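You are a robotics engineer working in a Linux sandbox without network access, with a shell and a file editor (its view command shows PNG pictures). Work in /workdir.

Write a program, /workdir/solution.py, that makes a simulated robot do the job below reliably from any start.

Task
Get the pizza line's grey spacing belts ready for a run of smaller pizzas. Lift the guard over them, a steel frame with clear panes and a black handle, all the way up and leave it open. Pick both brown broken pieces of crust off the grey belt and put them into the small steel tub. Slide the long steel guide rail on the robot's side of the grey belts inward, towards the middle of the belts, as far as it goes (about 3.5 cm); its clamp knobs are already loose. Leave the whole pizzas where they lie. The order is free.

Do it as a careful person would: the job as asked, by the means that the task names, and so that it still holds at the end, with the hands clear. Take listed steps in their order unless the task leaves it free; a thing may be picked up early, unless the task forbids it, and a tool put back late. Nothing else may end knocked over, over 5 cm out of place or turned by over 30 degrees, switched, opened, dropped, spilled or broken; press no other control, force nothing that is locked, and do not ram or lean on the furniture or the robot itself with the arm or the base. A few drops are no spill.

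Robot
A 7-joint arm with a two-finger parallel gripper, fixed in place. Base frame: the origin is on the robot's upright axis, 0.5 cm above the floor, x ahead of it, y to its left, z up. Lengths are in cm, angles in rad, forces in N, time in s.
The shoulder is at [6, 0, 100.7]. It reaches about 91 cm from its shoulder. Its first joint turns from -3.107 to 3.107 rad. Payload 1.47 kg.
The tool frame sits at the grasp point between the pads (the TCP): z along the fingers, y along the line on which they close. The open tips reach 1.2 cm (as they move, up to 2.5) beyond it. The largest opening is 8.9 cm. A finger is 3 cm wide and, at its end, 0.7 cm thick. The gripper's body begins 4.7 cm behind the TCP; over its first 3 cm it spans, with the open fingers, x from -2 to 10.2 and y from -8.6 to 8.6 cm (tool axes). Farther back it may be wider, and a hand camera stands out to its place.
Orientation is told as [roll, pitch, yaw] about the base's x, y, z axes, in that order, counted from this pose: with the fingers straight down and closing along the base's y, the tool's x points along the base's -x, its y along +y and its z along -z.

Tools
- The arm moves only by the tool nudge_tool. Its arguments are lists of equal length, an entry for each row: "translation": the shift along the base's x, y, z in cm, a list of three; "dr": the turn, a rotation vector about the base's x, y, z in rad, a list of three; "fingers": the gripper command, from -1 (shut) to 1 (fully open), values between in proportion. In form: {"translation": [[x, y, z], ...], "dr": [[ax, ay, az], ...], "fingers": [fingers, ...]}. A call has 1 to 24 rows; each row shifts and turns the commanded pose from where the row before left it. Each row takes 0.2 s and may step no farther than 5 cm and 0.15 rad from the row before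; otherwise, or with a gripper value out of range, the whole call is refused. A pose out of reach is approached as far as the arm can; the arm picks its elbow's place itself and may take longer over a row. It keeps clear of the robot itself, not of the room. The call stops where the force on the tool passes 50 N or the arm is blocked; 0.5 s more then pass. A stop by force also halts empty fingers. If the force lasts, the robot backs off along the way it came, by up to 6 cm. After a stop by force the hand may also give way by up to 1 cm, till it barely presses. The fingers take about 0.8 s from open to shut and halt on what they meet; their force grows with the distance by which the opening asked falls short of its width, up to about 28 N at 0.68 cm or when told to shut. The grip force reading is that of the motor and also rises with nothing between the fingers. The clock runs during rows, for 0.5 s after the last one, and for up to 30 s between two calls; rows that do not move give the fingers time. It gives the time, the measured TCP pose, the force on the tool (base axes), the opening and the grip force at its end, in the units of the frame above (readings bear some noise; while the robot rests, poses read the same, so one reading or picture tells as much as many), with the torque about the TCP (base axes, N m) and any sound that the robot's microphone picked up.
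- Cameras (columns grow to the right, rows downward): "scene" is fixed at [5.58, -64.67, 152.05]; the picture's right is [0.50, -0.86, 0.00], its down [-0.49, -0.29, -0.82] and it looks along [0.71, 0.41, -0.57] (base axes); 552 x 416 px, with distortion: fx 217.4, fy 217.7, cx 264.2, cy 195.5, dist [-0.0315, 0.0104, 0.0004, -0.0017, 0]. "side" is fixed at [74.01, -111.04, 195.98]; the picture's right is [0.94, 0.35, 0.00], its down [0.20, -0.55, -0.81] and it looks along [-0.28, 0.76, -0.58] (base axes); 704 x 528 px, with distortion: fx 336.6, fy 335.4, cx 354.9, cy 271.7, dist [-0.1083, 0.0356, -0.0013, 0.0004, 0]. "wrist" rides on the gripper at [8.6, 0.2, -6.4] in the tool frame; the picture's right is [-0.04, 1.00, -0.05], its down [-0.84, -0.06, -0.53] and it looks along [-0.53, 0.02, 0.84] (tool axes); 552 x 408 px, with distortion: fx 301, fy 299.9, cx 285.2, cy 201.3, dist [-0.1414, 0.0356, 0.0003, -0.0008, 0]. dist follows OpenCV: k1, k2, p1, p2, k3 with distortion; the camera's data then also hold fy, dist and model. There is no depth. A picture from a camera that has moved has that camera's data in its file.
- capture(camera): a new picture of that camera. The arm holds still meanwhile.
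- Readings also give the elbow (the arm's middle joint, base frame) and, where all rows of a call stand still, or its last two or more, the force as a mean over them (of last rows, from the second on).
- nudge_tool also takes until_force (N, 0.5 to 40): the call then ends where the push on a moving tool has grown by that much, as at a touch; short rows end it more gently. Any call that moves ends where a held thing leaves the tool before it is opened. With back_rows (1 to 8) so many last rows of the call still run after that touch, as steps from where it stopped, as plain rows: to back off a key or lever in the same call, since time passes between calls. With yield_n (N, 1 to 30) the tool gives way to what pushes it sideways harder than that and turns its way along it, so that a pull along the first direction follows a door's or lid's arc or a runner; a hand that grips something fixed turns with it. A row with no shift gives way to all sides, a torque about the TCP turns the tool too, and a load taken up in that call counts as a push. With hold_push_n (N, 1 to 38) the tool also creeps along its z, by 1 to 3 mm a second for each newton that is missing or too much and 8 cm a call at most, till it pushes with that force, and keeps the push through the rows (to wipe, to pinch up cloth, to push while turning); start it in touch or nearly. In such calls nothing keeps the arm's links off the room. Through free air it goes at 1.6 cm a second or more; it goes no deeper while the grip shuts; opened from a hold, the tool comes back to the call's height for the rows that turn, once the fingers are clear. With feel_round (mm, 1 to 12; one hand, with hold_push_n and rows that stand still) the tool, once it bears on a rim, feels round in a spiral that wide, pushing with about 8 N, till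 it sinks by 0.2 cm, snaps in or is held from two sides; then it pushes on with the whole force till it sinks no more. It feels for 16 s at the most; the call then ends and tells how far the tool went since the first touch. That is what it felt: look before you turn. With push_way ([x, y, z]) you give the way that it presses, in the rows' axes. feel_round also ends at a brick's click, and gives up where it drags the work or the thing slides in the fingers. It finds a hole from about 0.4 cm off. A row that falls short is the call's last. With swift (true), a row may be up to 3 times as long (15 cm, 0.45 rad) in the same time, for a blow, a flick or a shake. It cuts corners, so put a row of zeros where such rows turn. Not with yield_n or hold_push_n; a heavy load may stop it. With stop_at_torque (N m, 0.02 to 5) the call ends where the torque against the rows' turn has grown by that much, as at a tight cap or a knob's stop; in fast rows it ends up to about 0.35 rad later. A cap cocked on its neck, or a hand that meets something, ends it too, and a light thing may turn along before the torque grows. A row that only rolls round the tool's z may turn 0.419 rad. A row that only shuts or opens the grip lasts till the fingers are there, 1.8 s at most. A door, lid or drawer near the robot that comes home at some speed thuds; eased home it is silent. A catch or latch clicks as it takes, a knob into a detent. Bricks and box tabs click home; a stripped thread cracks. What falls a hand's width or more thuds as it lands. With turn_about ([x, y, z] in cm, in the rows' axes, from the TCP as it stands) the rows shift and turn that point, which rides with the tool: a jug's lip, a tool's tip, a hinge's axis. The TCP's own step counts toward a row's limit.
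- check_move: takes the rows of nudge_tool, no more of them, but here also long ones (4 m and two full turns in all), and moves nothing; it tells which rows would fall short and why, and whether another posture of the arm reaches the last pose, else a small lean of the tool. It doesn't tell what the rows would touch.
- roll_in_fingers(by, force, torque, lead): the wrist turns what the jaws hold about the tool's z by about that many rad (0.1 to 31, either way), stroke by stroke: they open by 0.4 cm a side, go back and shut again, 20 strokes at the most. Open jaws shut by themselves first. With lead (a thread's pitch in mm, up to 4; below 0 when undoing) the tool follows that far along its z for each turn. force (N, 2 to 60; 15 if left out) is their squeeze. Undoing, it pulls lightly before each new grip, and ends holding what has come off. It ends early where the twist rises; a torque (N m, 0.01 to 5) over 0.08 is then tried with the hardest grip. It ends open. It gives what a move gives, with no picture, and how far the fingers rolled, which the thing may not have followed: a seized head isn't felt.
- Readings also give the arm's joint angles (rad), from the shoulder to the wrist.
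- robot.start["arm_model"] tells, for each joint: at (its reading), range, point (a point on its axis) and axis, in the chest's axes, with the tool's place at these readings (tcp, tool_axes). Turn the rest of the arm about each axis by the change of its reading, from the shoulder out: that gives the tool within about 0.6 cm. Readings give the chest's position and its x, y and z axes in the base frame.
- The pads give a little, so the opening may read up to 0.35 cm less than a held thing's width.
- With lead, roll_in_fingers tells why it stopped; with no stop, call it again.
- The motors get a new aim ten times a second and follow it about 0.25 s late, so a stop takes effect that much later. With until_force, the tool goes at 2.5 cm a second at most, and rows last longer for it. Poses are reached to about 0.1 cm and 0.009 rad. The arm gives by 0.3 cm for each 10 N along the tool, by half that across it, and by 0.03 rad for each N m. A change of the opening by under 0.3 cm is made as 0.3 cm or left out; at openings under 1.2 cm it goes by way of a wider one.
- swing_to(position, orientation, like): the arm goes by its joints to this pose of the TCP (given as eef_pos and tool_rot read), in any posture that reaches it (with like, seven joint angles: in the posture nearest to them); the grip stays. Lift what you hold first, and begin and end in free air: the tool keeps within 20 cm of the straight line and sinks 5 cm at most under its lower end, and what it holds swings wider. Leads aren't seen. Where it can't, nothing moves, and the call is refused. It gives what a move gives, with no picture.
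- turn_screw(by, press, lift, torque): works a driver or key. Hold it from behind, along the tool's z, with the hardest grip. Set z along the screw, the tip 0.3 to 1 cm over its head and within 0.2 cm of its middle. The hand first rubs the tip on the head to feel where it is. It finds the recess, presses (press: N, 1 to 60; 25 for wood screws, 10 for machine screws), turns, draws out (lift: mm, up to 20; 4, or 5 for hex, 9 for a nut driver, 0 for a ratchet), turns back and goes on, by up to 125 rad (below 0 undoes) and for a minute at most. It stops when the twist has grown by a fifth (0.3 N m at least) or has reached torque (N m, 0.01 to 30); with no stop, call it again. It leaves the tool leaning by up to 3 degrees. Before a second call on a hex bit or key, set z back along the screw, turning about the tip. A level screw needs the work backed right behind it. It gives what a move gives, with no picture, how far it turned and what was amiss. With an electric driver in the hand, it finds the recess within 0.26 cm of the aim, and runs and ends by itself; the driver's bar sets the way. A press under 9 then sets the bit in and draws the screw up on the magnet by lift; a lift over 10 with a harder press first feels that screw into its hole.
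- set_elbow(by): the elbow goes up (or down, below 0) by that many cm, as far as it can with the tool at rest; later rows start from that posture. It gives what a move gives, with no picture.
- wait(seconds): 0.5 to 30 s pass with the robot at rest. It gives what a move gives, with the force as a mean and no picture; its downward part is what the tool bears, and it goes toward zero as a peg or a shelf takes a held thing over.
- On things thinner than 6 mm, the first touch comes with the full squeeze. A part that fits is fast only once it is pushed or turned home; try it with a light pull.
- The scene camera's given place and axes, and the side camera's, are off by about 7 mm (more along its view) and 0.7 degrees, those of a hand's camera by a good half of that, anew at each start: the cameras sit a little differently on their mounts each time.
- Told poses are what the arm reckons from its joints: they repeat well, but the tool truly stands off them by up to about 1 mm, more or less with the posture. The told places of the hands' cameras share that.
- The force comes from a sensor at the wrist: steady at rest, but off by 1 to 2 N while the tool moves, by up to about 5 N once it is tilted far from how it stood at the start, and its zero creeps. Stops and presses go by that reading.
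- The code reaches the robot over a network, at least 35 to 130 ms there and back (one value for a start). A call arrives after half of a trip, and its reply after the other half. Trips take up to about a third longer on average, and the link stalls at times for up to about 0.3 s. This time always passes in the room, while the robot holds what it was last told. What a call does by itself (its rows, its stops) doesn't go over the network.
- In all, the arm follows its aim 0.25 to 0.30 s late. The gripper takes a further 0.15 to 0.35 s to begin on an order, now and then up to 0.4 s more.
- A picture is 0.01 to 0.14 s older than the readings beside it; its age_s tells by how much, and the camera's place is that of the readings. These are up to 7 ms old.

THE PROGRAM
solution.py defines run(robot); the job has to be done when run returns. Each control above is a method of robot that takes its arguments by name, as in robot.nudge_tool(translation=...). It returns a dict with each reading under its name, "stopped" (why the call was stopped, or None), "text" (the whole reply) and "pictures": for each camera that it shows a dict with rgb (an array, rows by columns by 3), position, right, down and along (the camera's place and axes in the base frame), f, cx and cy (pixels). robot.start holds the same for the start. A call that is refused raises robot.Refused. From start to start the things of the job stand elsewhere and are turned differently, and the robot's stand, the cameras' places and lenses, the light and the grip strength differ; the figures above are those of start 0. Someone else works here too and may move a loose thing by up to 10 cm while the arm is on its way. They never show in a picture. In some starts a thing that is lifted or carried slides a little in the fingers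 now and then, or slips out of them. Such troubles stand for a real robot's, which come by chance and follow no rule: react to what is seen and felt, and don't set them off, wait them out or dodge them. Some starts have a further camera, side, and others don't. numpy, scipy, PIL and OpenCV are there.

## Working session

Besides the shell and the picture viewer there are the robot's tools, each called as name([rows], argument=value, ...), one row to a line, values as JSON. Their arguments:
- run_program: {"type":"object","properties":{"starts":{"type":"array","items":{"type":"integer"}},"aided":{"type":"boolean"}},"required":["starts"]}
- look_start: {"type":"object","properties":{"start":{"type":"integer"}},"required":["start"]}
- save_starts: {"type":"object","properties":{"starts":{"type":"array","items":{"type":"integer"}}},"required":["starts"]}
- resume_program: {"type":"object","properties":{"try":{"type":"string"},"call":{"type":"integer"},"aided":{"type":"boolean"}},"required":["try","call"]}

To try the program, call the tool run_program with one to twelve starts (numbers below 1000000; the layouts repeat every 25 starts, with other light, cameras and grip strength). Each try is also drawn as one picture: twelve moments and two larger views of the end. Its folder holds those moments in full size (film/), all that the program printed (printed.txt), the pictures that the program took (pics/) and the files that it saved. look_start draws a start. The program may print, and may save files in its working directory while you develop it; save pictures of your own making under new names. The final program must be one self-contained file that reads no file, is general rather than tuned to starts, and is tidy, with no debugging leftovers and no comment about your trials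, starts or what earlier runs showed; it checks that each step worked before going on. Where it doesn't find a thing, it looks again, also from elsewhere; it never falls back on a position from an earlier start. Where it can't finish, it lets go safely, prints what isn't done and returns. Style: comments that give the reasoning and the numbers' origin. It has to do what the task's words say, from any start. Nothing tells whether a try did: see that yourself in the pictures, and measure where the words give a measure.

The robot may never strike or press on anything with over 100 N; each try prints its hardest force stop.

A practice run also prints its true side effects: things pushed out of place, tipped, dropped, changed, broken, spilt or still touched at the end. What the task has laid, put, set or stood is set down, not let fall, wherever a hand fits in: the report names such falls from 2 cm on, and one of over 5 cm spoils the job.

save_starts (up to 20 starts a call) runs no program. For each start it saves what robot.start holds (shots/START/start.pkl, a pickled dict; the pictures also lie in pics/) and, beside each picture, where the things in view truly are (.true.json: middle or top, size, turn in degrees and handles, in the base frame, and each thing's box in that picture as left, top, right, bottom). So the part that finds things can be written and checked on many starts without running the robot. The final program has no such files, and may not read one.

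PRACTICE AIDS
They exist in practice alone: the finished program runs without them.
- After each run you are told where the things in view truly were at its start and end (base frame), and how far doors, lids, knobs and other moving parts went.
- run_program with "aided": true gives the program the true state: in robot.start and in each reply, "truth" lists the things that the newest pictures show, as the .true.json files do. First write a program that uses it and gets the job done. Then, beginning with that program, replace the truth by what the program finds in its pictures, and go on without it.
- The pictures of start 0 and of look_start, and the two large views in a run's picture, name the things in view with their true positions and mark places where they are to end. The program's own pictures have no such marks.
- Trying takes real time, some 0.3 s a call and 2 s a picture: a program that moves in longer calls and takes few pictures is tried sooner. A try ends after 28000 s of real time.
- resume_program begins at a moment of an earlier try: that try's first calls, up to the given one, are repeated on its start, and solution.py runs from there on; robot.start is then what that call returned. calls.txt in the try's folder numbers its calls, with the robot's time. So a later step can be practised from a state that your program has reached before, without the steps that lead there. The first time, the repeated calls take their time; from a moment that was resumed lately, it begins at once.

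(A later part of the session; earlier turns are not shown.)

View /workdir/tmp/z.png

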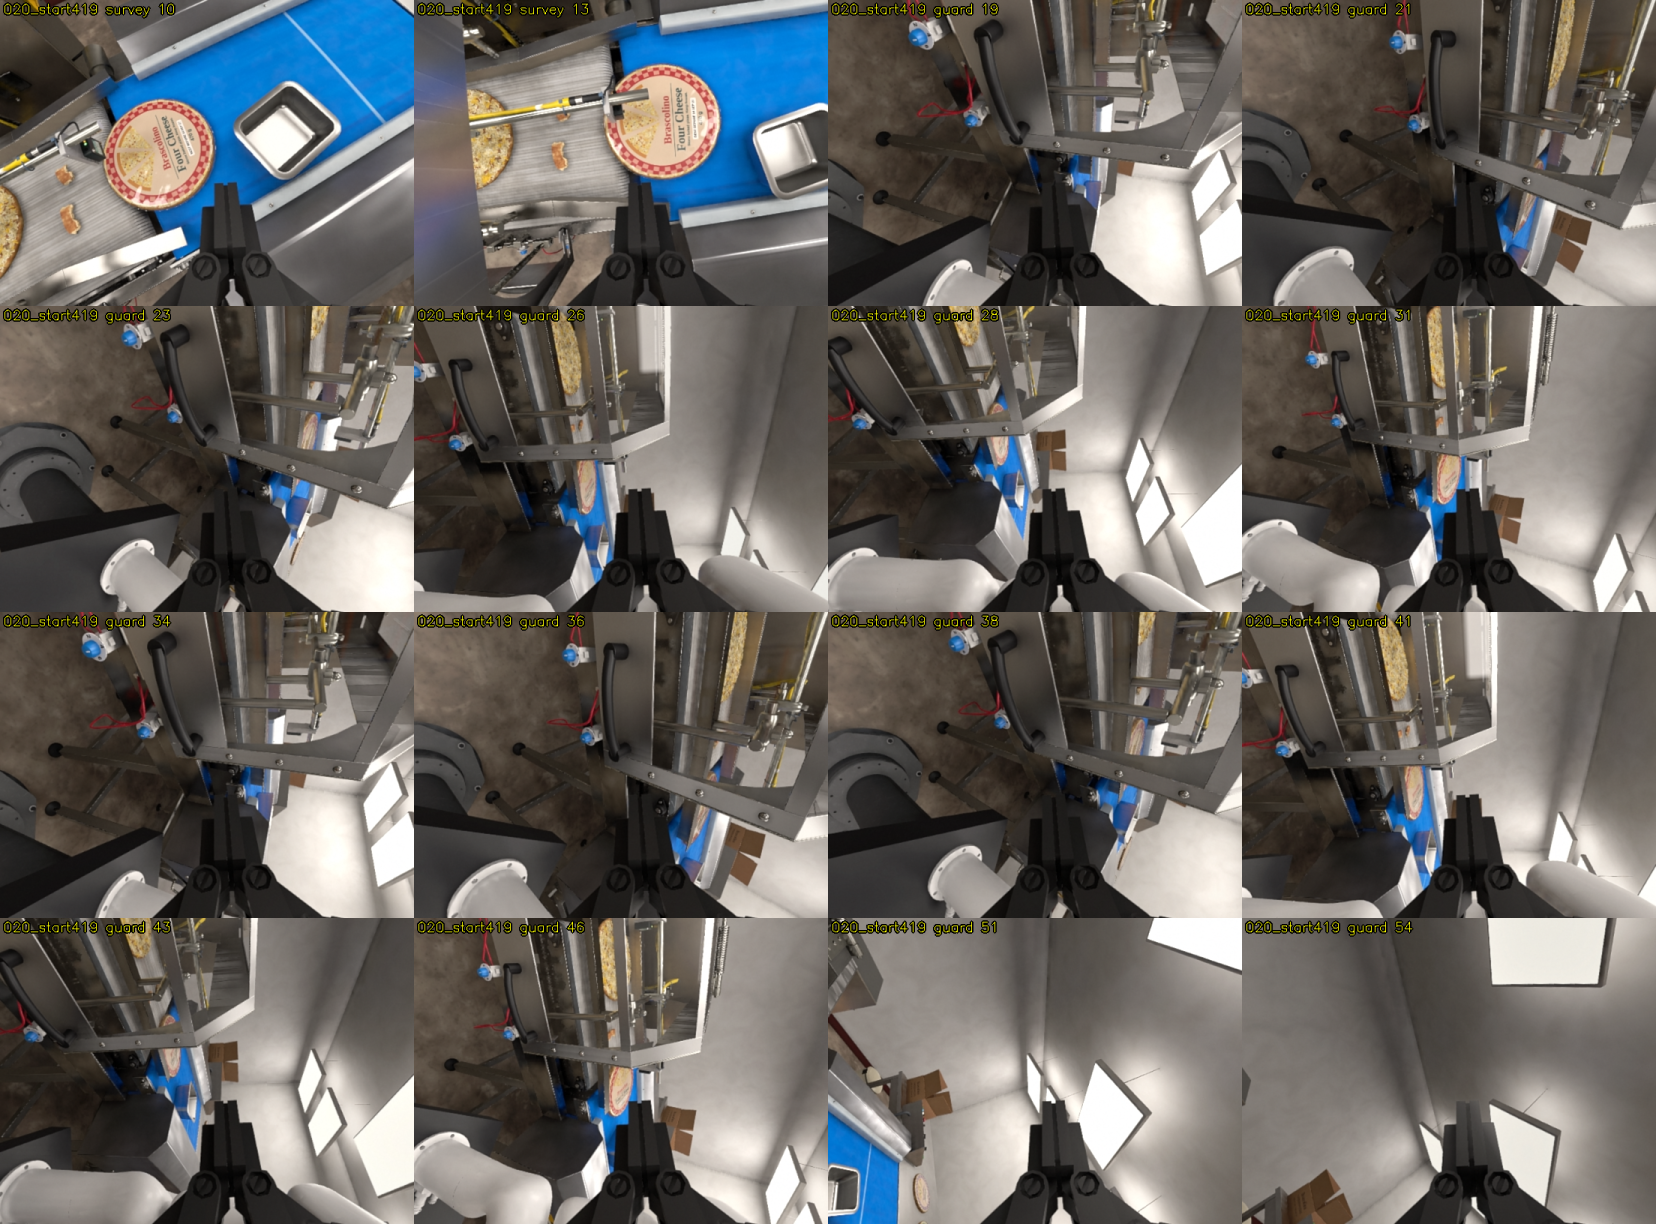

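```bash
cd /workdir && wc -l src/*.py && cat src/p2.py
```

```text
   75 src/devhook.py
  581 src/p1.py
  309 src/p2.py
  498 src/p3.py
   18 src/stub.py
   22 src/x_slip.py
 1503 total


# -------------------------------------------------------------------------------------- seeing

BLUE = -0.35            # warmth half way between the blue belt and steel
WARM = 0.12
BROWN = 0.23
DISC = 9
MAP_STEP = 0.15
BLUE_NEAR, BLUE_FAR, BLUE_END, GUIDE_TOP = -4.9, 38.9, -29.85, 3.9


DBG = []
class View:
    """A picture with its camera; points are given in the line's frame.

    For the hand's camera, reading is the arm's last one. Once it is known how far that camera
    sits from its told place (lens_error, in tool axes), the fingers are left out of the picture.
    """

    def __init__(self, picture, line, reading=None, lens_error=None, cast=None):
        self.line, self.reading = line, reading
        self.in_base = Pose(np.array(picture['position']),
                            np.array([picture[axis] for axis in ('right', 'down', 'along')]).T)
        self.matrix = np.array([[picture['f'], 0, picture['cx']],
                                [0, picture.get('fy', picture['f']), picture['cy']], [0, 0, 1.0]])
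        self.distortion = np.array(picture.get('dist', np.zeros(5)), float)
        rgb = cv2.GaussianBlur(np.asarray(picture['rgb'], np.float32), (0, 0), 0.8)
        if cast is None:                    # in a wide view, what is nearly grey is truly grey
            tints = (rgb + 1) / (rgb + 1).mean(axis=2, keepdims=True)
            cast = np.median(np.vstack([np.ones(3), tints[np.ptp(tints, axis=2) < 0.35]]), axis=0)
        self.cast = cast
        red, green, blue = np.moveaxis(rgb / cast, -1, 0)
        # Ratios do not change with the light; the offsets keep the grain of dark places out.
        self.light = np.log(rgb.max(axis=2) + 10)
        self.warmth = (red - blue) / (red + blue + 30)
        self.redness = (red - green) / (red + green + 30)
        self.free = np.zeros(red.shape, np.uint8)           # where the room is to be seen
        self.free[2:-2, 2:-2] = 1
        if lens_error is not None:
            self.in_base = shifted(self.in_base, tool_pose(reading).axes @ lens_error)
            self.cover_fingers(reading['gripper_width'])

    @property
    def pose(self):
        return self.line.from_base(self.in_base)

    def on_tool(self, points):
        tool = self.line.from_base(tool_pose(self.reading))
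        return tool.at + points @ tool.axes.T

    def cover_fingers(self, opening):
        finger, linkage = ((tip_reach(opening) + 0.2, 1), (-1.5, 1.7)), ((-1.4, 2.3), (-6, 7))
        for side, part in itertools.product((-1, 1), (finger, linkage)):
            corners = np.array([(x, side * (opening / 2 + y), z) for x in (-1.6, 1.6)
                                for z, thickness in part for y in (-0.2, thickness)])
            outline = cv2.convexHull(np.int32(self.pixels(self.on_tool(corners))))
            cv2.fillConvexPoly(self.free, outline, 0)

    def pixels(self, points):
        """Where points show; those behind the camera or far aside land outside the picture."""
        local = (points - self.pose.at) @ self.pose.axes
        depth = np.maximum(local[..., 2], length(local[..., :2]) / 2.5)
        x, y = local[..., 0] / depth, local[..., 1] / depth
        k1, k2, p1, p2, k3 = self.distortion
        r2 = x * x + y * y
        gain = 1 + r2 * (k1 + r2 * (k2 + r2 * k3)) + 2 * (p2 * x + p1 * y)
        bent = np.stack([x * gain + p2 * r2, y * gain + p1 * r2], axis=-1)
        return bent * np.diag(self.matrix)[:2] + self.matrix[:2, 2]

    def rays(self, mask):
        """Directions, in the base frame, of the pixels of a mask."""
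        pixels = np.argwhere(mask)[:, None, ::-1].astype(float)
        if not len(pixels):
            return np.zeros((0, 3))
        flat = cv2.undistortPointsIter(pixels, self.matrix, self.distortion, None, None,
                                       (cv2.TERM_CRITERIA_COUNT, 30, 0))[:, 0]
        return np.c_[flat, np.ones(len(flat))] @ self.in_base.axes.T

    def sample(self, image, points):
        """The image's values at points; NaN where they are out of sight."""
        where = np.moveaxis(self.pixels(points), -1, 0)[::-1]
        return ndimage.map_coordinates(np.where(self.free, image, np.nan), where, order=1, cval=np.nan)


def search(score, guess, spans, steps):
    """The parameters that score best on a grid round a guess and on two finer ones; the score."""
    spans, steps = np.array(spans, float), np.array(steps, float)
    for _ in range(3):
        offsets = np.meshgrid(*map(np.arange, -spans, spans + steps / 2, steps))
        grid = guess + np.stack(offsets, axis=-1).reshape(-1, len(guess))
        scores = np.concatenate([score(part) for part in np.array_split(grid, 1 + len(grid) // 1000)])
        guess, spans, steps = grid[np.argmax(scores)], steps, steps / 3
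    return guess, scores.max()


def find_lens_error(view):
    """How far the hand's camera sits from its told place, by the open fingertips' outline."""
    pad, tip = view.reading['gripper_width'] / 2, tip_reach(view.reading['gripper_width'])
    outside, inside = [], []
    for side in (-1, 1):
        corners = np.array([(1, pad + 0.7, tip - 2), (1, pad + 0.7, tip), (1, pad, tip),
                            (-1, pad, tip), (-1, pad, tip - 2)]) * [FINGER_HALF, side, 1]
        for first, second in zip(view.on_tool(corners), view.on_tool(corners[1:])):
            outward = side * unit(np.cross(first - view.pose.at, second - first))
            for part, reach in itertools.product((0.25, 0.5, 0.75), (0.05, 0.15)):
                outside.append(first + (second - first) * part + outward * reach)
                inside.append(first + (second - first) * part - outward * reach)

    def contrast(errors):
        shifts = (view.on_tool(errors) - view.on_tool(np.zeros(3)))[:, None]
        step = view.sample(view.light, outside - shifts) - view.sample(view.light, inside - shifts)
        return np.nan_to_num(np.tanh(step)).mean(axis=1)

    error, score = search(contrast, np.zeros(3), [2.4] * 3, [0.2] * 3)
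    return error if score > 0.4 else None   # black on grey gives 0.65, a chance match 0.3


def belt_outline(views):
    """Eyes and rays (base frame) to the blue belt's outline: that of each largest blue patch."""
    eyes, rays = [], []
    for view in views:
        blue = view.warmth < BLUE
        solid = ndimage.binary_opening(view.warmth < 1.4 * BLUE, iterations=2)
        patches, _ = ndimage.label(ndimage.binary_dilation(solid, iterations=6))   # across the seam
        belt = patches == 1 + np.argmax(np.bincount(patches.ravel(), minlength=2)[1:])
        edge = ndimage.binary_dilation(blue) & ~ndimage.binary_erosion(blue)
        rays.append(view.rays(belt & edge & (view.free > 0) & (belt.mean() > 0.015)))
        eyes.append(np.broadcast_to(view.in_base.at, rays[-1].shape))
    return np.vstack(eyes), np.vstack(rays)


def belt_margins(outline, place):
    """How far inside the blue belt's near side, far side and end rays pass, were the line there.

    A side is bounded by the foot of its white guide or by the guide's top, whichever hides more.
    """
    axes = turn(Z * place[3])
    eyes, rays = (outline[0] - place[:3]) @ axes, outline[1] @ axes
    slopes = rays / np.minimum(rays[:, 2:], -0.05)
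    foot, top = (eyes + slopes * (z - eyes[:, 2:]) for z in (0, GUIDE_TOP))
    return np.array([np.minimum(foot[:, 0], top[:, 0]) - BLUE_NEAR,
                     BLUE_FAR - np.maximum(foot[:, 0], top[:, 0]), BLUE_END - foot[:, 1]])


def guess_place(outline):
    """For every turn of the line, lay its belt against the outline's outer points; the best fit."""
    best, place = 0, None
    for angle in np.radians(np.arange(0, 360, 1.5)) if len(outline[0]) else ():
        margins = belt_margins(outline, np.array([0, 0, BELT_HEIGHT, angle]))[:, ::3]
        near, far, end = np.percentile(margins, (0.5, 2, 5, 10, 18), axis=1).T
        for x, y in itertools.product(np.r_[near, -far], -end):
            inside = (margins + [[-x], [x], [y]]).min(axis=0)
            score = np.sum(np.abs(inside) < 2) - np.sum(inside < -2)
            if x > 0 and score > best:      # the robot stands on the near side
                best, place = score, np.r_[turn(Z * angle) @ [x, y, BELT_HEIGHT], angle]
    return place


def find_place(views, close):
    """The line's place, or None. Only close views tell its height: by the belt's width."""
    outline = belt_outline(views)
    place = guess_place(outline)
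    if place is None:
        return None
    change, scale = np.zeros(4), np.array([1, 1, close, 0.02])
    for tolerance in (1, 0.5, 0.25) if close else (2, 1):       # tub and pizza must not pull
        change = least_squares(lambda c: belt_margins(outline, place + c * scale).min(axis=0),
                               change, loss='arctan', f_scale=tolerance).x
    margins = belt_margins(outline, place + change * scale) / (2 * tolerance)
    near, far, end = np.mean((margins < 1) & (margins.min(axis=0) > -1), axis=1)
    DBG.append((near, far, end))
    # About half of the outline is the belt's own; the rest runs round tub, pizza and seam.
    sure = near + far > 0.2 and end > 0.01 and (min(near, far) > 0.03 or not close)
    return place + change * scale if sure else None


def find_guard(view):
    """The guard's angle, by its black handle on the lighter steel of its frame; or None."""
    ends = handle_bar([-1.4, 14.4])
    # Points on the handle and all round it; the fourth number is a step across the line of sight.
    black = [(*point, off) for point in handle_bar(np.linspace(-2, 15, 12)) for off in (-0.5, 0, 0.3)]
    black += [(*end + X * foot, off) for end in ends for foot in (0, 1.1, 2.2) for off in (-0.6, 0, 0.4)]
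    steel = [(*point, off) for point in handle_bar(np.linspace(2, 11, 8)) for off in (-2, -1.25, 1.25, 2)]
    steel += [(*end + 1.3 * X + Y * side * beyond, off) for side, end in zip((-1, 1), ends)
              for beyond in (2.8, 3.6) for off in (-0.8, 0, 0.8)]
    points = np.array(black + steel)

    def gap(guesses):                       # between the darkest steel and the lightest black
        middles = on_guard(points[:, :3], guesses[:, :1]) + guesses[:, 1:, None] * Y
        across = unit(np.cross(middles - view.pose.at, Y))
        light = np.ma.masked_invalid(view.sample(view.light, middles + across * points[:, 3:]))
        light = (light - light.mean(axis=1)[:, None]) / np.hypot(light.std(axis=1), 0.1)[:, None]
        return (np.percentile(light[:, len(black):].filled(0.5), 10, axis=1)
                - np.percentile(light[:, :len(black)].filled(-0.5), 85, axis=1)
                - 4 * np.maximum(np.ma.getmaskarray(light).mean(axis=1) - 0.1, 0))

    (angle, shift), score = search(gap, [GUARD_OPEN / 2, 0], [GUARD_OPEN / 2 + 3, 1.5], [0.1, 0.3])
    DBG.append((shift, score, search(lambda g: gap(g) - 9 * (abs(g[:, 0] - angle) < 1.5), [GUARD_OPEN / 2, 0], [GUARD_OPEN / 2 + 3, 1.5], [0.1, 0.3])[1]))
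    # The sheen on the bar's upper side makes it look 0.2 degrees low.
    return max(angle + 0.2, 0.0) if score > 0.3 else None


def find_tub(view):
    """The tub, by its steel rim against the blue belt, or None."""
    angles = np.radians(np.arange(0, 360, 9))
    half = TUB_HALF - TUB_CORNER
    ring = np.c_[np.cos(angles), np.sin(angles)] * 11.5
    outward = unit(ring - np.clip(ring, -half, half))
    rim = np.clip(ring, -half, half) + outward * TUB_CORNER
    blue = np.clip((BLUE - view.warmth) * 4 + 0.5, 0, 1)
    steel = (1 - blue) * (view.warmth < 0.15)

    def match(guesses):
        axes = turn(np.outer(np.radians(guesses[:, 2]), Z)) * guesses[:, 3, None, None]

        def seen(image, reach):
            points = np.c_[rim + outward * reach, np.full(len(rim), TUB_HEIGHT - 0.3)]
            points = points @ axes.transpose(0, 2, 1) + (guesses[:, :3] * [1, 1, 0])[:, None]
            return np.nan_to_num(view.sample(image, points))

        return np.mean([seen(steel, -reach) * seen(blue, reach) - seen(blue, -reach - 1)
                        for reach in (0.25, 0.9)], axis=(0, 2)) - 8 * (guesses[:, 3] - 1) ** 2

    (x, y, heading, _), _ = search(match, [17, -70, 0, 1], [18, 24, 90, 0], [1.5, 1.5, 15, 0.01])
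    (x, y, heading, scale), score = max(
        (search(match, [x, y, heading + other, 1], [0.8, 0.8, 3, 0.06], [0.4, 0.4, 3, 0.02])
         for other in (0, 90)), key=lambda found: found[1])
    DBG.append(score)
    return Tub(np.array([x, y, 0]), heading, scale) if score > 0.35 else None


def find_pizzas(view, known):
    """The known pizzas' middles, brought up to date by the warm discs that this picture shows."""
    ring = np.array([level(heading) for heading in range(0, 360, 10)])
    warm, found = np.clip((view.warmth - 0.05) * 8, 0, 1), []

    def apart(middles):
        return np.all([length(middles - other) > 1.7 * PIZZA_RADIUS for other in found], axis=0)

    def match(middles):
        inside, outside = ([view.sample(warm, middles[:, None] + Z + ring * (PIZZA_RADIUS + side * reach))
                            for reach in (0.3, 1)] for side in (-1, 1))
        return np.nan_to_num(np.subtract(inside, outside)).mean(axis=(0, 2)) * apart(middles)

    while True:
        middle, score = search(match, [18, -15, 0], [12, 45, 0], [1, 1, 1e-3])
        if score < 0.25:                    # less than a quarter of a circle does not place it
            return found + [old for old in known if apart(old)]
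        found.append(middle)


def map_points(xs, ys, z):
    """A level grid of points."""
    return np.stack(np.meshgrid(np.arange(*xs, MAP_STEP), np.arange(*ys, MAP_STEP), z), axis=-1)[:, :, 0]


def find_crusts(view):
    """The crusts in plain sight outside the tub: small brown patches on a map of the belts."""
    line, eye, crusts = view.line, view.pose.at, []
    points = map_points((BLUE_NEAR, BLUE_FAR), (-95, 40), CRUST_TOP / 2)
    raised = points + (eye - points) * PIZZA_TOP / (eye[2] - CRUST_TOP / 2)
    warmth, redness = view.sample(view.warmth, points), view.sample(view.redness, points)

    def from_pizza(spots):
        return np.min([length((spots - middle)[..., :2]) for middle in line.pizzas]
                      + [np.full(spots.shape[:-1], 99)], axis=0) - PIZZA_RADIUS

    brown = (warmth > BROWN) & (np.abs(redness - 0.4 * warmth) < 0.22 * warmth)
    # Against a belt the pale broken edges show as well; against a pizza's label only the brown.
    clear = np.minimum(from_pizza(points), from_pizza(raised)) > 0.3
    mask = np.where(clear, warmth > WARM, brown)
    # Only the wrapped pizza lies under the way to the tub; the bare one is brown by itself.
    mask &= clear | (points[..., 1] < -12)
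    if line.tub:
        mask &= length(points - line.tub.at) > TUB_HALF[1] - 1
    mask = cv2.morphologyEx(np.uint8(mask), cv2.MORPH_CLOSE, np.ones((2, 2)))
    disc = cv2.getStructuringElement(cv2.MORPH_ELLIPSE, (DISC, DISC))     # 1.4 cm: drops rims and cables
    patches, count = ndimage.label(cv2.morphologyEx(mask, cv2.MORPH_OPEN, disc))
    for patch in (patches == k + 1 for k in range(count)):
        on_pizza = from_pizza(raised[patch].mean(axis=0)) < 0
        spots = (raised if on_pizza else points)[patch]
        middle = spots.mean(axis=0)
        spread, ways = np.linalg.eigh(np.cov(spots[:, :2].T))
        width, long = np.sqrt(12 * spread) + 0.5 * on_pizza          # sides of a like rectangle
        in_sight = ~np.isnan(warmth[cv2.dilate(np.uint8(patch), disc) > patch])
        sight = np.linspace(middle, eye, 60)[:-5]
        ok = (1.7 < width < 4.5 and 3.2 < long < 9 and brown[patch].mean() > 0.4 and in_sight.mean() > 0.75
                and line.distance(sight, ('belts', 'crust', 'pizza')).min() > 0.4)
        DBG.append(np.r_[middle, bearing(ways[:, 1]), width, long, patch.sum() * MAP_STEP ** 2 / np.sqrt(144 * np.linalg.det(np.cov(points[patch][:, :2].T))), np.median(warmth[patch]), brown[patch].mean(), in_sight.mean(), line.distance(sight, ('belts', 'crust', 'pizza')).min(), ok])
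        if ok:
            crusts.append(Crust(middle - Z * CRUST_TOP / 2, bearing(ways[:, 1]), long, width))
    return crusts


def holds_crust(view):
    """Whether the gap between the pads, at the corner that pinches, is filled with crust."""
    corner = lowest_corner(np.eye(3), view.reading['gripper_width'])
    points = corner + np.array([(x, 0, -z) for x in np.arange(0.1, 1.6, 0.2) for z in (0.2, 0.6, 1)])
    DBG.append(np.nanpercentile(view.sample(view.warmth, view.on_tool(points)), (10, 50, 90)))
    return np.mean(view.sample(view.warmth, view.on_tool(points)) > 1.5 * WARM) > 0.4


def crust_area(view):
    """Square centimetres of the tub's floor that are covered with crust; its walls only mirror."""
    tub = view.line.tub
    a, b = TUB_HALF * tub.scale - 2.6
    points = tub.at + map_points((-a, a), (-b, b), TUB_FLOOR + CRUST_TOP / 2) @ turn(Z * np.radians(tub.heading)).T
    return np.sum(view.sample(view.warmth, points) > 1.5 * WARM) * MAP_STEP ** 2
```

```bash
cd /workdir && cat src/p3.py
```

```text
# ------------------------------------------------------------------------------ ways of working

FINGER_GAP = 0.1        # between fingers and belt in a pinch: the arm's own accuracy
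SQUEEZE = 0.55          # crust is soft: shut fingers tear it, this part of its width takes 1 to 2 N
LIFT = 5.5              # takes a crust well clear of a pizza's top
CRUSTS = 2              # from the task
FORK_PLAY = 0.9         # lets the bar roll and slide between the fingers
BAR_WIDTH = 1.65        # the handle's bar, as the gripper reads it


def nearest_heading(heading, wanted):
    """Of a line's two directions, the one nearer to a wanted heading."""
    return wanted + (heading - wanted + 90) % 180 - 90


def fork_pose(angle, slant, side, back=0.4):
    """Fingers above and below the handle's bar, with the camera downstream.

    slant: degrees that they point up against the guard; side: degrees that they point downstream.
    """
    axes = turn(Y * np.radians(angle - slant)) @ aim(side, 90, -90)
    return Pose(on_guard(handle_bar(4.0), angle) - axes[:, 2] * back, axes)


def lift_paths(first):
    """Guard angles and fork poses for lifting the guard, the highest and squarest first.

    The handle ends 78 cm over the belts, where the arm cannot stand square to the guard, so the
    bar rolls in a loose fork. Its way must always cross the fingers, or it would slide out of them.
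    """
    for top, side in itertools.product((51, 50, 49, 48, 47, 45, 42), (10, -10, 25, -25, 40)):
        angles = np.linspace(first, top, 33)
        poses = [fork_pose(angle, np.interp(angle, [4, 18, top - 3], [-5, 15, 55]),
                           np.interp(angle, [20, top], [side, 32])) for angle in angles]
        approach = [shifted(poses[0], -poses[0].axes[:, 2] * back) for back in (8, 6, 4, 2)]
        yield np.r_[[first] * len(approach), angles], approach + poses


def poke_path(first):
    """Guard angles and poses of shut fingers that push the handle up from below, past the stop."""
    angles = np.r_[[first] * 3, np.linspace(first, GUARD_OPEN + 1.2, 12)]
    poses = []
    for angle, back in zip(angles, np.r_[6, 4, 2, np.zeros(12)]):
        axes = turn(Y * np.radians(angle - 82)) @ aim(25, 90)
        poses.append(Pose(on_guard(handle_bar(2.0), angle) - axes[:, 2] * (3.8 + back), axes))
    return angles, poses


def pick_ways(crust, shoulder):
    """Ways to a pinch on a crust: from above, down to the belt, then along it round the crust.

    The last stretch is for crusts beyond the sensor rod, which the camera has to pass beneath.
    """
    ahead, ways = bearing(crust.at - shoulder), []
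    for across, skew in itertools.product((0, 90), (0, -12, 12, -24, 24)):
        long, wide = (crust.width, crust.length) if across else (crust.length, crust.width)
        heading = nearest_heading(crust.heading + across, ahead) + skew
        opening = min(WIDEST, wide + 2.8 + 3 * abs(np.sin(np.radians(skew))))
        for tilt, short in itertools.product((0, 12, 22, 30, 38, 46, 54, 59, 63), (0, 0.6, 1.2)):
            axes = aim(heading, tilt)
            # Only a corner of each pad is as low as the crust; this is where that part is centred.
            patch = np.interp(tilt, [0, 12, 22, 30, 63], [1.5, 1.0, 0.4, 0.1, -0.2])
            pinch = Pose(crust.at - level(heading) * (patch + short) + Z * FINGER_GAP
                         - lowest_corner(axes, wide), axes)
            cost = 0.25 * wide + (skew / 28) ** 2 + 25 * (short / long) ** 2 + tilt / 120
            for slide in (0, 2, 3.5, 5, 6.5, 8, 10, 13, 16):
                low = shifted(pinch, -level(heading) * slide)
                above = shifted(low, Z * LIFT - level(heading) * 1.5)
                ways.append(Way(cost + slide / 60, [above, low, pinch], opening))
    return ways


def drop_ways(tub, opening, shoulder, taken):
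    """Ways from over the tub's rim to its floor; taken: where crusts lie in it already."""
    ahead, ways = bearing(tub.at - shoulder), []
    for skew, tilt in itertools.product((0, -20, 20, -40, 40), (10, 18, 24, 30, 36, 44, 52)):
        heading = ahead + skew
        axes = aim(heading, tilt)
        for forward, aside, short in itertools.product(np.arange(-3, 5, 1.5), (0, -1.5, 1.5),
                                                       (0, 1.2, 2.4)):
            spot = tub.at + level(heading) * forward + level(heading + 90) * aside
            low = Pose(spot + Z * (TUB_FLOOR + short) - lowest_corner(axes, opening), axes)
            over = shifted(low, Z * (TUB_HEIGHT + 3.5 - short) - level(heading) * tilt / 12)
            crowded = sum(max(0, 1 - length((spot - other)[:2]) / 5) for other in taken)
            ways.append(Way(0.5 * short ** 2 + crowded + abs(skew) / 300, [over, low], opening))
    return ways


def carry_ways(first, last, opening):
    """Ways along the belts, low and well inside their edges, past the laser eye's near side."""
    ways = [Way(1.8, [first, shifted(first, Z * max(0, last.at[2] - first.at[2])), last], opening)]
    for x, z, tilt in itertools.product((11, 8, 5, 2), (8, 9.5, 12, 15), (30, 42, 54)):
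        axes = aim(bearing(last.axes[:, 2]) / 2, tilt)
        corners = [(max(first.at[1] - 5, -33), z), (-33, z), (min(last.at[1] + 24, -33), z),
                   (last.at[1] + 17, max(z, last.at[2]))]
        poses = [Pose(np.array([x, y, z]), axes) for y, z in corners if y < first.at[1]]
        ways.append(Way((11 - x) / 8 + z / 8, [first, *poses, last], opening))
    return ways


def nearer_ways(first, opening):
    """Ways to set a crust down again on the near part of the grey belt, which is open above."""
    ways = []
    for x, y, tilt in itertools.product((10, 12), (-16, -13), (50, 42, 34)):
        axes = aim(bearing(first.axes[:, 2]), tilt)
        low = Pose(np.array([x, y, FINGER_GAP]) - lowest_corner(axes, opening), axes)
        ways.append(Way(x / 20 - tilt / 100, [first, shifted(low, Z * LIFT), low], opening))
    return ways


def rail_ways(slid):
    """Ways of shut fingers down beside the rail's outer edge and on to its stop."""
    ways = []
    for y, heading, tilt in itertools.product((-13, -16, -20), (0, 15, 30), (15, 5, 25, 35)):
        edge = RAIL_OUTER + (y - RAIL_KINK) * np.tan(np.radians(RAIL_FLARE))
        touch = Pose(np.array([edge - FINGER_HALF - 0.15, y, RAIL_TOP]), aim(heading, tilt))
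        beside = shifted(touch, X * (slid - 2.5))
        poses = [shifted(beside, Z * 6), beside, shifted(touch, X * RAIL_TRAVEL)]
        ways.append(Way(-y / 100 + heading / 200 + abs(tilt - 15) / 100, poses, 0.0))
    return ways


# -------------------------------------------------------------------------------------- the job

class Job:
    def __init__(self, robot):
        self.robot = robot
        self.line = Line([0, 0, BELT_HEIGHT, 0])
        self.hand = Hand(robot, self.line)
        view, tool = View(robot.start['pictures']['wrist'], self.line, robot.start), self.hand.pose
        self.lens = tool.axes.T @ (view.pose.at - tool.at)      # the hand's camera, in tool axes
        self.sight = tool.axes.T @ view.pose.axes[:, 2]
        self.lens_error, self.cast = find_lens_error(view), None
        self.laid = []                      # where crusts were let go, from the tub's middle
        self.in_tub, self.covered = 0, 0.0  # the crusts in it, and the area they were seen to cover

    # ---- looking

    def picture(self):
        picture = self.robot.capture(camera='wrist')['pictures']['wrist']
        if self.lens_error is None and self.hand.opening > 4:
            self.lens_error = find_lens_error(View(picture, self.line, self.hand.reading))
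        return View(picture, self.line, self.hand.reading, self.lens_error, self.cast)

    def views(self, point, stances):
        """Pictures of a point, from each stance (heading, tilt, roll, distance) that has room."""
        for heading, tilt, roll, distance in stances:
            axes = aim(heading, tilt, roll)
            if self.hand.go(Pose(point - axes @ (self.lens + self.sight * distance), axes)):
                yield self.picture()

    def views_from_above(self, point, distance):
        """Up to three pictures of a place on the belts, each taken only when it is asked for."""
        ahead = bearing(point - self.hand.arm.shoulder())
        stances = [(ahead + skew, tilt, 0, distance + farther) for farther in (0, 6)
                   for skew, tilt in ((0, 48), (0, 34), (-15, 58), (15, 22), (-25, 40), (0, 70))]
        return itertools.islice(self.views(np.array(point, float), stances), 3)

    def find_line(self):
        """Place the line roughly by the fixed cameras, then finely by the hand's camera."""
        hand, line = self.hand, self.line
        views = [View(picture, line) for camera, picture in self.robot.start['pictures'].items()
                 if camera != 'wrist']
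        rough = find_place(views, close=False)
        for angle in (0, -0.8, -0.8, 2.4):  # failing that, look round by turning the hand in place
            if rough is None:
                hand.move([Pose(hand.pose.at, turn(Z * angle) @ hand.pose.axes)], until_force=5)
                views.append(self.picture())
                rough = find_place(views, close=False)
        if rough is None:
            raise Trouble('the blue belt is not to be seen')
        line.move_to(rough)
        line.doubt, views = 4.0, []         # a fixed camera's 0.7 degrees, twice over, at 1.5 m
        if self.lens_error is not None:
            hand.grip(0)                    # shut fingers hide less
        for y in (-50, -28, -62, -40):
            for view in itertools.islice(self.views_from_above((12, y, 0), 50), 1):
                views.append(view)
                place = find_place(views, close=True)
                if place is not None and length(place - rough) < 12:
                    line.move_to(place)
                    line.doubt, self.cast = 0.0, view.cast
                    line.tub = line.tub or find_tub(view)
                    line.pizzas = find_pizzas(view, line.pizzas)
                    if len(views) > 1:
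                        return
        raise Trouble('the blue belt is not clear from close by')

    # ---- the guard

    def see_guard(self, likely):
        """The guard's angle, by its handle; it is looked for first where it is likely to be."""
        for angle in sorted((4, 20, 35, 50), key=lambda angle: abs(angle - likely)):
            tilt = np.interp(angle, [4, 50], [70, 115])
            stances = [(heading, tilt + more, -90, 27) for more in (0, -18, 18)
                       for heading in (45, 25, 5, 65, -15)]
            for view in itertools.islice(self.views(on_guard(handle_bar(1.0), angle), stances), 3):
                seen = find_guard(view)
                if seen is not None:
                    self.line.guard = (seen, seen)
                    return seen
        raise Trouble("the guard's handle is not to be seen")

    def open_guard(self):
        angle = self.see_guard(self.line.guard[0])
        if angle < 40:
            self.lift_guard(angle)
            angle = self.see_guard(GUARD_OPEN)
        short = 1.0                         # degrees: 1.6 cm at the handle, as well as it is seen
        if 40 <= angle < GUARD_OPEN - short:
            short = 2.5 if self.push_guard_home(angle) else short
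            angle = self.see_guard(GUARD_OPEN)
        if angle < GUARD_OPEN - short:
            raise Trouble(f'the guard stands at {angle:.0f} of {GUARD_OPEN:.0f} degrees')

    def lift_guard(self, angle):
        hand = self.hand
        lifts = [(hand.plan(poses, angles), angles, poses) for angles, poses in lift_paths(angle)
                 if hand.arm.spare_reach(poses[-1]) > 0.5]
        lifts = [lift for lift in lifts if lift[0]]
        if not lifts:
            raise Trouble("the guard's handle is out of reach")
        plan, angles, poses = max(lifts, key=lambda lift: lift[1][-1] + 2 * min(lift[0].room, 2.5))
        hand.swing(plan.joints)
        hand.grip(5.0)
        hand.move(poses[:5], until_force=6)
        try:
            hand.grip(0)
            if not BAR_WIDTH - 0.6 < hand.opening < BAR_WIDTH + 2.4:    # off centre, one pad halts
                raise Trouble(f'the fingers shut to {hand.opening:.1f} cm at the handle')
            hand.grip(hand.opening + FORK_PLAY)
            hand.move(poses[5:8], until_force=40)
            hand.grip(BAR_WIDTH + FORK_PLAY)
            hand.move(poses[8:-4], step=2.0)
            hand.follow(poses[-4:], until_force=25)                     # the stop may come first
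        finally:
            reached = angles[np.argmin([length(pose.at - hand.pose.at) for pose in poses])]
            self.line.guard = (angle if reached < 40 else reached, GUARD_OPEN if reached > 30 else reached)
            hand.grip(max(hand.asked, BAR_WIDTH + FORK_PLAY))
            hand.follow([shifted(hand.pose, -hand.pose.axes[:, 2] * 10)])

    def push_guard_home(self, angle):
        """Push the handle up with shut fingers, which reach farther; True if the stop is felt."""
        hand = self.hand
        angles, poses = poke_path(angle)
        plan = hand.plan(poses, np.minimum(angles, GUARD_OPEN))
        if not plan:
            raise Trouble("the guard's stop is out of reach")
        hand.grip(0)
        hand.swing(plan.joints)
        stopped = hand.follow(poses, step=0.4, until_force=25)
        self.line.guard = (angle, GUARD_OPEN)
        hand.move([shifted(hand.pose, -hand.pose.axes[:, 2] * 10)])
        return bool(stopped)

    # ---- the crusts

    def see_crusts(self):
        """The crusts on the grey belt or, while one is missing, wherever it may have fallen."""
        places = [self.views_from_above((x, y, 0), 33) for x, y in
                  ((9, -14), (10, -36), (6, -60), (10, -80), (24, -60), (22, -14))]
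        for views in places * 3:
            for view in itertools.islice(views, 1):
                self.line.pizzas = find_pizzas(view, self.line.pizzas)
                crusts = find_crusts(view)
                if crusts or self.in_tub >= CRUSTS:
                    return crusts
        return []

    def see_tub(self):
        """Find the tub, first where it was last seen; gives the picture that shows it."""
        points = [self.line.tub.at - 3 * X] if self.line.tub else []
        for point, distance in zip(points + [(12, -60, 0), (12, -78, 0)], (38, 50, 50)):
            for view in self.views_from_above(point, distance):
                tub = find_tub(view)
                if tub:
                    self.line.tub = tub
                    return view
        raise Trouble('the tub is not to be seen')

    def check_tub(self, laid):
        """Count one more crust in the tub if more of its floor is covered than before.

        A crust covers 10 to 15 square cm. One that was laid there may hide the other beneath it.
        """
        covered = crust_area(self.see_tub())
        self.in_tub += bool(covered > max(5, self.covered + (-2 if laid else 4)))
        self.covered = covered

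    def clear_crusts(self):
        failures = 0
        while failures < 6:
            crusts = sorted(self.see_crusts(), key=lambda crust: crust.at[0])
            if not crusts:
                break
            crust = crusts.pop(failures // 2 % len(crusts))     # the nearest, unless it resists
            self.line.crusts = crusts
            if not self.line.tub:
                self.see_tub()
            try:
                self.pick(*self.approach(crust))
                if self.put_in_tub():
                    self.check_tub(laid=True)
            except Trouble as trouble:
                print(f'Trying again: {trouble}.')
                failures += 1
                self.back_out()
                self.check_tub(laid=False)
        if failures == 6 or self.in_tub < CRUSTS:
            raise Trouble(f'{self.in_tub} of {CRUSTS} are seen in the tub')

    def approach(self, crust):
        """Open the fingers over a crust and look again from there; the crust and the way to it."""
        hand = self.hand
        for _ in range(3):
            under = 'pizza' if crust.at[2] else 'belts'
            way, plan = hand.choose(pick_ways(crust, hand.arm.shoulder()), (under,))
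            if way is None:
                raise Trouble('a crust lies where the fingers cannot get at it')
            hand.swing(plan.joints)
            hand.grip(way.opening)
            before, crusts = crust, find_crusts(self.picture())
            if not crusts:
                break
            crust, *self.line.crusts = sorted(crusts, key=lambda seen: length(seen.at - before.at))
            turned = nearest_heading(crust.heading, before.heading) - before.heading
            if length(crust.at - before.at) < 0.8 and abs(turned) < 20:
                return crust, [shifted(pose, crust.at - before.at) for pose in way.poses]
        raise Trouble('the crust is no longer where it was seen')

    def pick(self, crust, poses):
        hand, (above, low, pinch) = self.hand, poses
        middle = (crust.at + Z * CRUST_TOP / 2 - pinch.at) @ pinch.axes
        hand.move([above, shifted(low, Z * 1.3)], until_force=3)
        touched = hand.follow([shifted(low, -Z * 1.5)], step=0.12, until_force=1.5)
        felt = (hand.pose.at + lowest_corner(hand.pose.axes, hand.opening) - crust.at) * Z
        log('felt', felt, 'slide', pinch.at - low.at, 'tilt', np.degrees(np.arccos(-pinch.axes[2, 2])), crust)
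        if not touched or felt[2] > 1:
            raise Trouble('the belt is not felt where it was seen')
        above, low, pinch = (shifted(pose, felt) for pose in poses)
        hand.move([low])
        hand.move([pinch], step=0.4, until_force=5)
        endwise = abs(pinch.axes[:, 1] @ level(crust.heading)) > 0.7
        hand.grip(SQUEEZE * (crust.length if endwise else crust.width))
        # The crust may swivel about the pinch, so it is given the room of a whole circle.
        circle = turn(np.outer(np.arange(12) * np.pi / 6, Y)) @ X * (crust.length / 2 - 1.2)
        hand.load = np.c_[middle + circle, np.ones(12)]
        hand.move([shifted(pinch, Z * 0.25), shifted(low, Z * 0.25), above], step=0.6,
                  until_force=10)
        self.check_hold()

    def check_hold(self):
        """The crust is too soft and light to be felt, so look; gives the picture."""
        view = self.picture()
        if not holds_crust(view):
            self.hand.load = NO_LOAD
            raise Trouble('the crust is not between the fingers')
        return view

    def carry(self, goal):
        """Take the crust to a pose along the belts; False if the arm's posture does not allow it."""
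        hand = self.hand
        way, _ = hand.choose(carry_ways(hand.pose, goal, hand.opening), from_here=True)
        log('carry', way and way.poses[1].at)
        if way:
            hand.move(way.poses[1:], step=2.0)
        return way is not None

    def set_down_nearer(self):
        """Under the sensor rod the wrist may be too twisted to go on; a new grip undoes that."""
        hand = self.hand
        if hand.pose.at[0] < 13 or hand.pose.at[1] < -25:
            return False
        opening = hand.opening / SQUEEZE + 1
        way, _ = hand.choose(nearer_ways(hand.pose, opening), ('belts',), from_here=True)
        log('nearer', way and way.poses[1].at)
        if way:
            hand.move(way.poses[1:2], step=1.5)
            self.set_down()
            hand.move(way.poses[1:2], step=1.2)
        return way is not None

    def set_down(self):
        hand = self.hand
        hand.follow([shifted(hand.pose, -Z * hand.pose.at[2])], step=0.25, until_force=2)
        hand.grip(hand.opening / SQUEEZE + 1)
        hand.load = NO_LOAD

    def put_in_tub(self):
        """Lay the held crust on the tub's floor; False if it had to be set down for a new grip."""
        hand, line = self.hand, self.line
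        opening = hand.opening / SQUEEZE + 1
        for _ in range(4):
            tub, taken = line.tub, [line.tub.at + spot for spot in self.laid]
            way, plan = hand.choose(drop_ways(tub, opening, hand.arm.shoulder(), taken), ('belts',))
            if way is None:
                raise Trouble('the tub is out of reach')
            over, low = way.poses
            log('drop', way.cost, low.at - line.tub.at, np.degrees(np.arccos(-low.axes[2, 2])), plan.room)
            carried = self.carry(over)
            if not carried and self.set_down_nearer():
                return False
            if not carried or not hand.plan(subdivide(way.poses, 1, 1), from_here=True):
                log('SWING with load', carried)
                hand.swing(plan.joints)
            line.tub = find_tub(self.check_hold())      # it may have been moved meanwhile
            if line.tub is None:
                self.see_tub()
            elif (length(line.tub.at - tub.at) < 0.8
                  and abs(nearest_heading(line.tub.heading, tub.heading) - tub.heading) < 8):
                break
        else:
            raise Trouble('the tub is seen somewhere else each time')
        over, low = (shifted(pose, line.tub.at - tub.at) for pose in way.poses)
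        if not hand.follow([over, shifted(low, Z * 1.5)], until_force=3):
            hand.follow([shifted(low, -Z * 0.7)], step=0.15, until_force=1.5)
        log('let go', hand.pose.at - low.at, hand.opening)
        if hand.pose.at[2] > low.at[2] + 2 * CRUST_TOP:
            hand.move([over])
            raise Trouble("the hand was stopped above the tub's floor")
        self.check_hold()
        self.laid.append(hand.pose.at + hand.pose.axes @ hand.load[:, :3].mean(axis=0) - line.tub.at)
        hand.grip(opening)
        hand.load = NO_LOAD
        hand.move([over], step=1.2)
        return True

    # ---- the rail

    def slide_rail(self):
        hand, line = self.hand, self.line
        way, plan = hand.choose(rail_ways(line.rail), ('rail',))
        if way is None:
            raise Trouble('the rail is out of reach')
        above, beside, home = way.poses
        beyond = shifted(home, X * 2)
        hand.grip(0)
        hand.swing(plan.joints)
        hand.move([beside], until_force=4)

        def push(force):
            if not hand.follow([beyond], step=0.15, until_force=force):
                raise Trouble('the rail or its stop is not felt')
            return hand.pose.at[0]

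        out = push(2) - line.rail
        for force in (16, 28, 40):          # push no harder than it takes to reach the stop
            push(force)
            hand.move([shifted(hand.pose, -X)])
            line.rail = push(2) - out       # a light touch tells where it stays by itself
            log('rail', force, line.rail, hand.pose.at[0] - home.at[0])
            if line.rail > RAIL_TRAVEL - 0.3:
                break
        hand.move([shifted(hand.pose, -X * 2.5), above])
        if line.rail < RAIL_TRAVEL - 0.7:
            raise Trouble(f'the rail went only {line.rail:.1f} cm')

    # ---- after trouble

    def back_out(self):
        """Set down what is held, then go back the way the hand came until it has room again."""
        hand = self.hand
        if len(hand.load):
            self.set_down()
        for pose in hand.trail[::-1]:
            if hand.hand_room([hand.pose], hand.opening)[0] > 2:
                break
            hand.follow([pose], until_force=15)

    def attempt(self, step, tries):
        """Run a step until its checks pass; gives the last trouble if they never do."""
        for _ in range(tries):
            try:
                return step()
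            except (Trouble, self.robot.Refused) as error:
                trouble = error
                log('TROUBLE', error)
                self.back_out()
        return trouble


def run(robot):
    job = Job(robot)
    trouble = job.attempt(job.find_line, 2)
    if trouble:
        print(f'Nothing is done: {trouble}.')
        return
    # The guard comes first to make room for the hand, and the rail after the crusts for the same
    # reason. The last look at the guard shows that it has stayed up, and leaves the hand clear.
    job.attempt(job.open_guard, 3)
    for part, step in (('putting the crusts into the tub', job.clear_crusts),
                       ('sliding the rail in', job.slide_rail),
                       ('opening the guard', job.open_guard)):
        trouble = job.attempt(step, 2)
        if trouble:
            print(f'Not done: {part}; {trouble}.')
```

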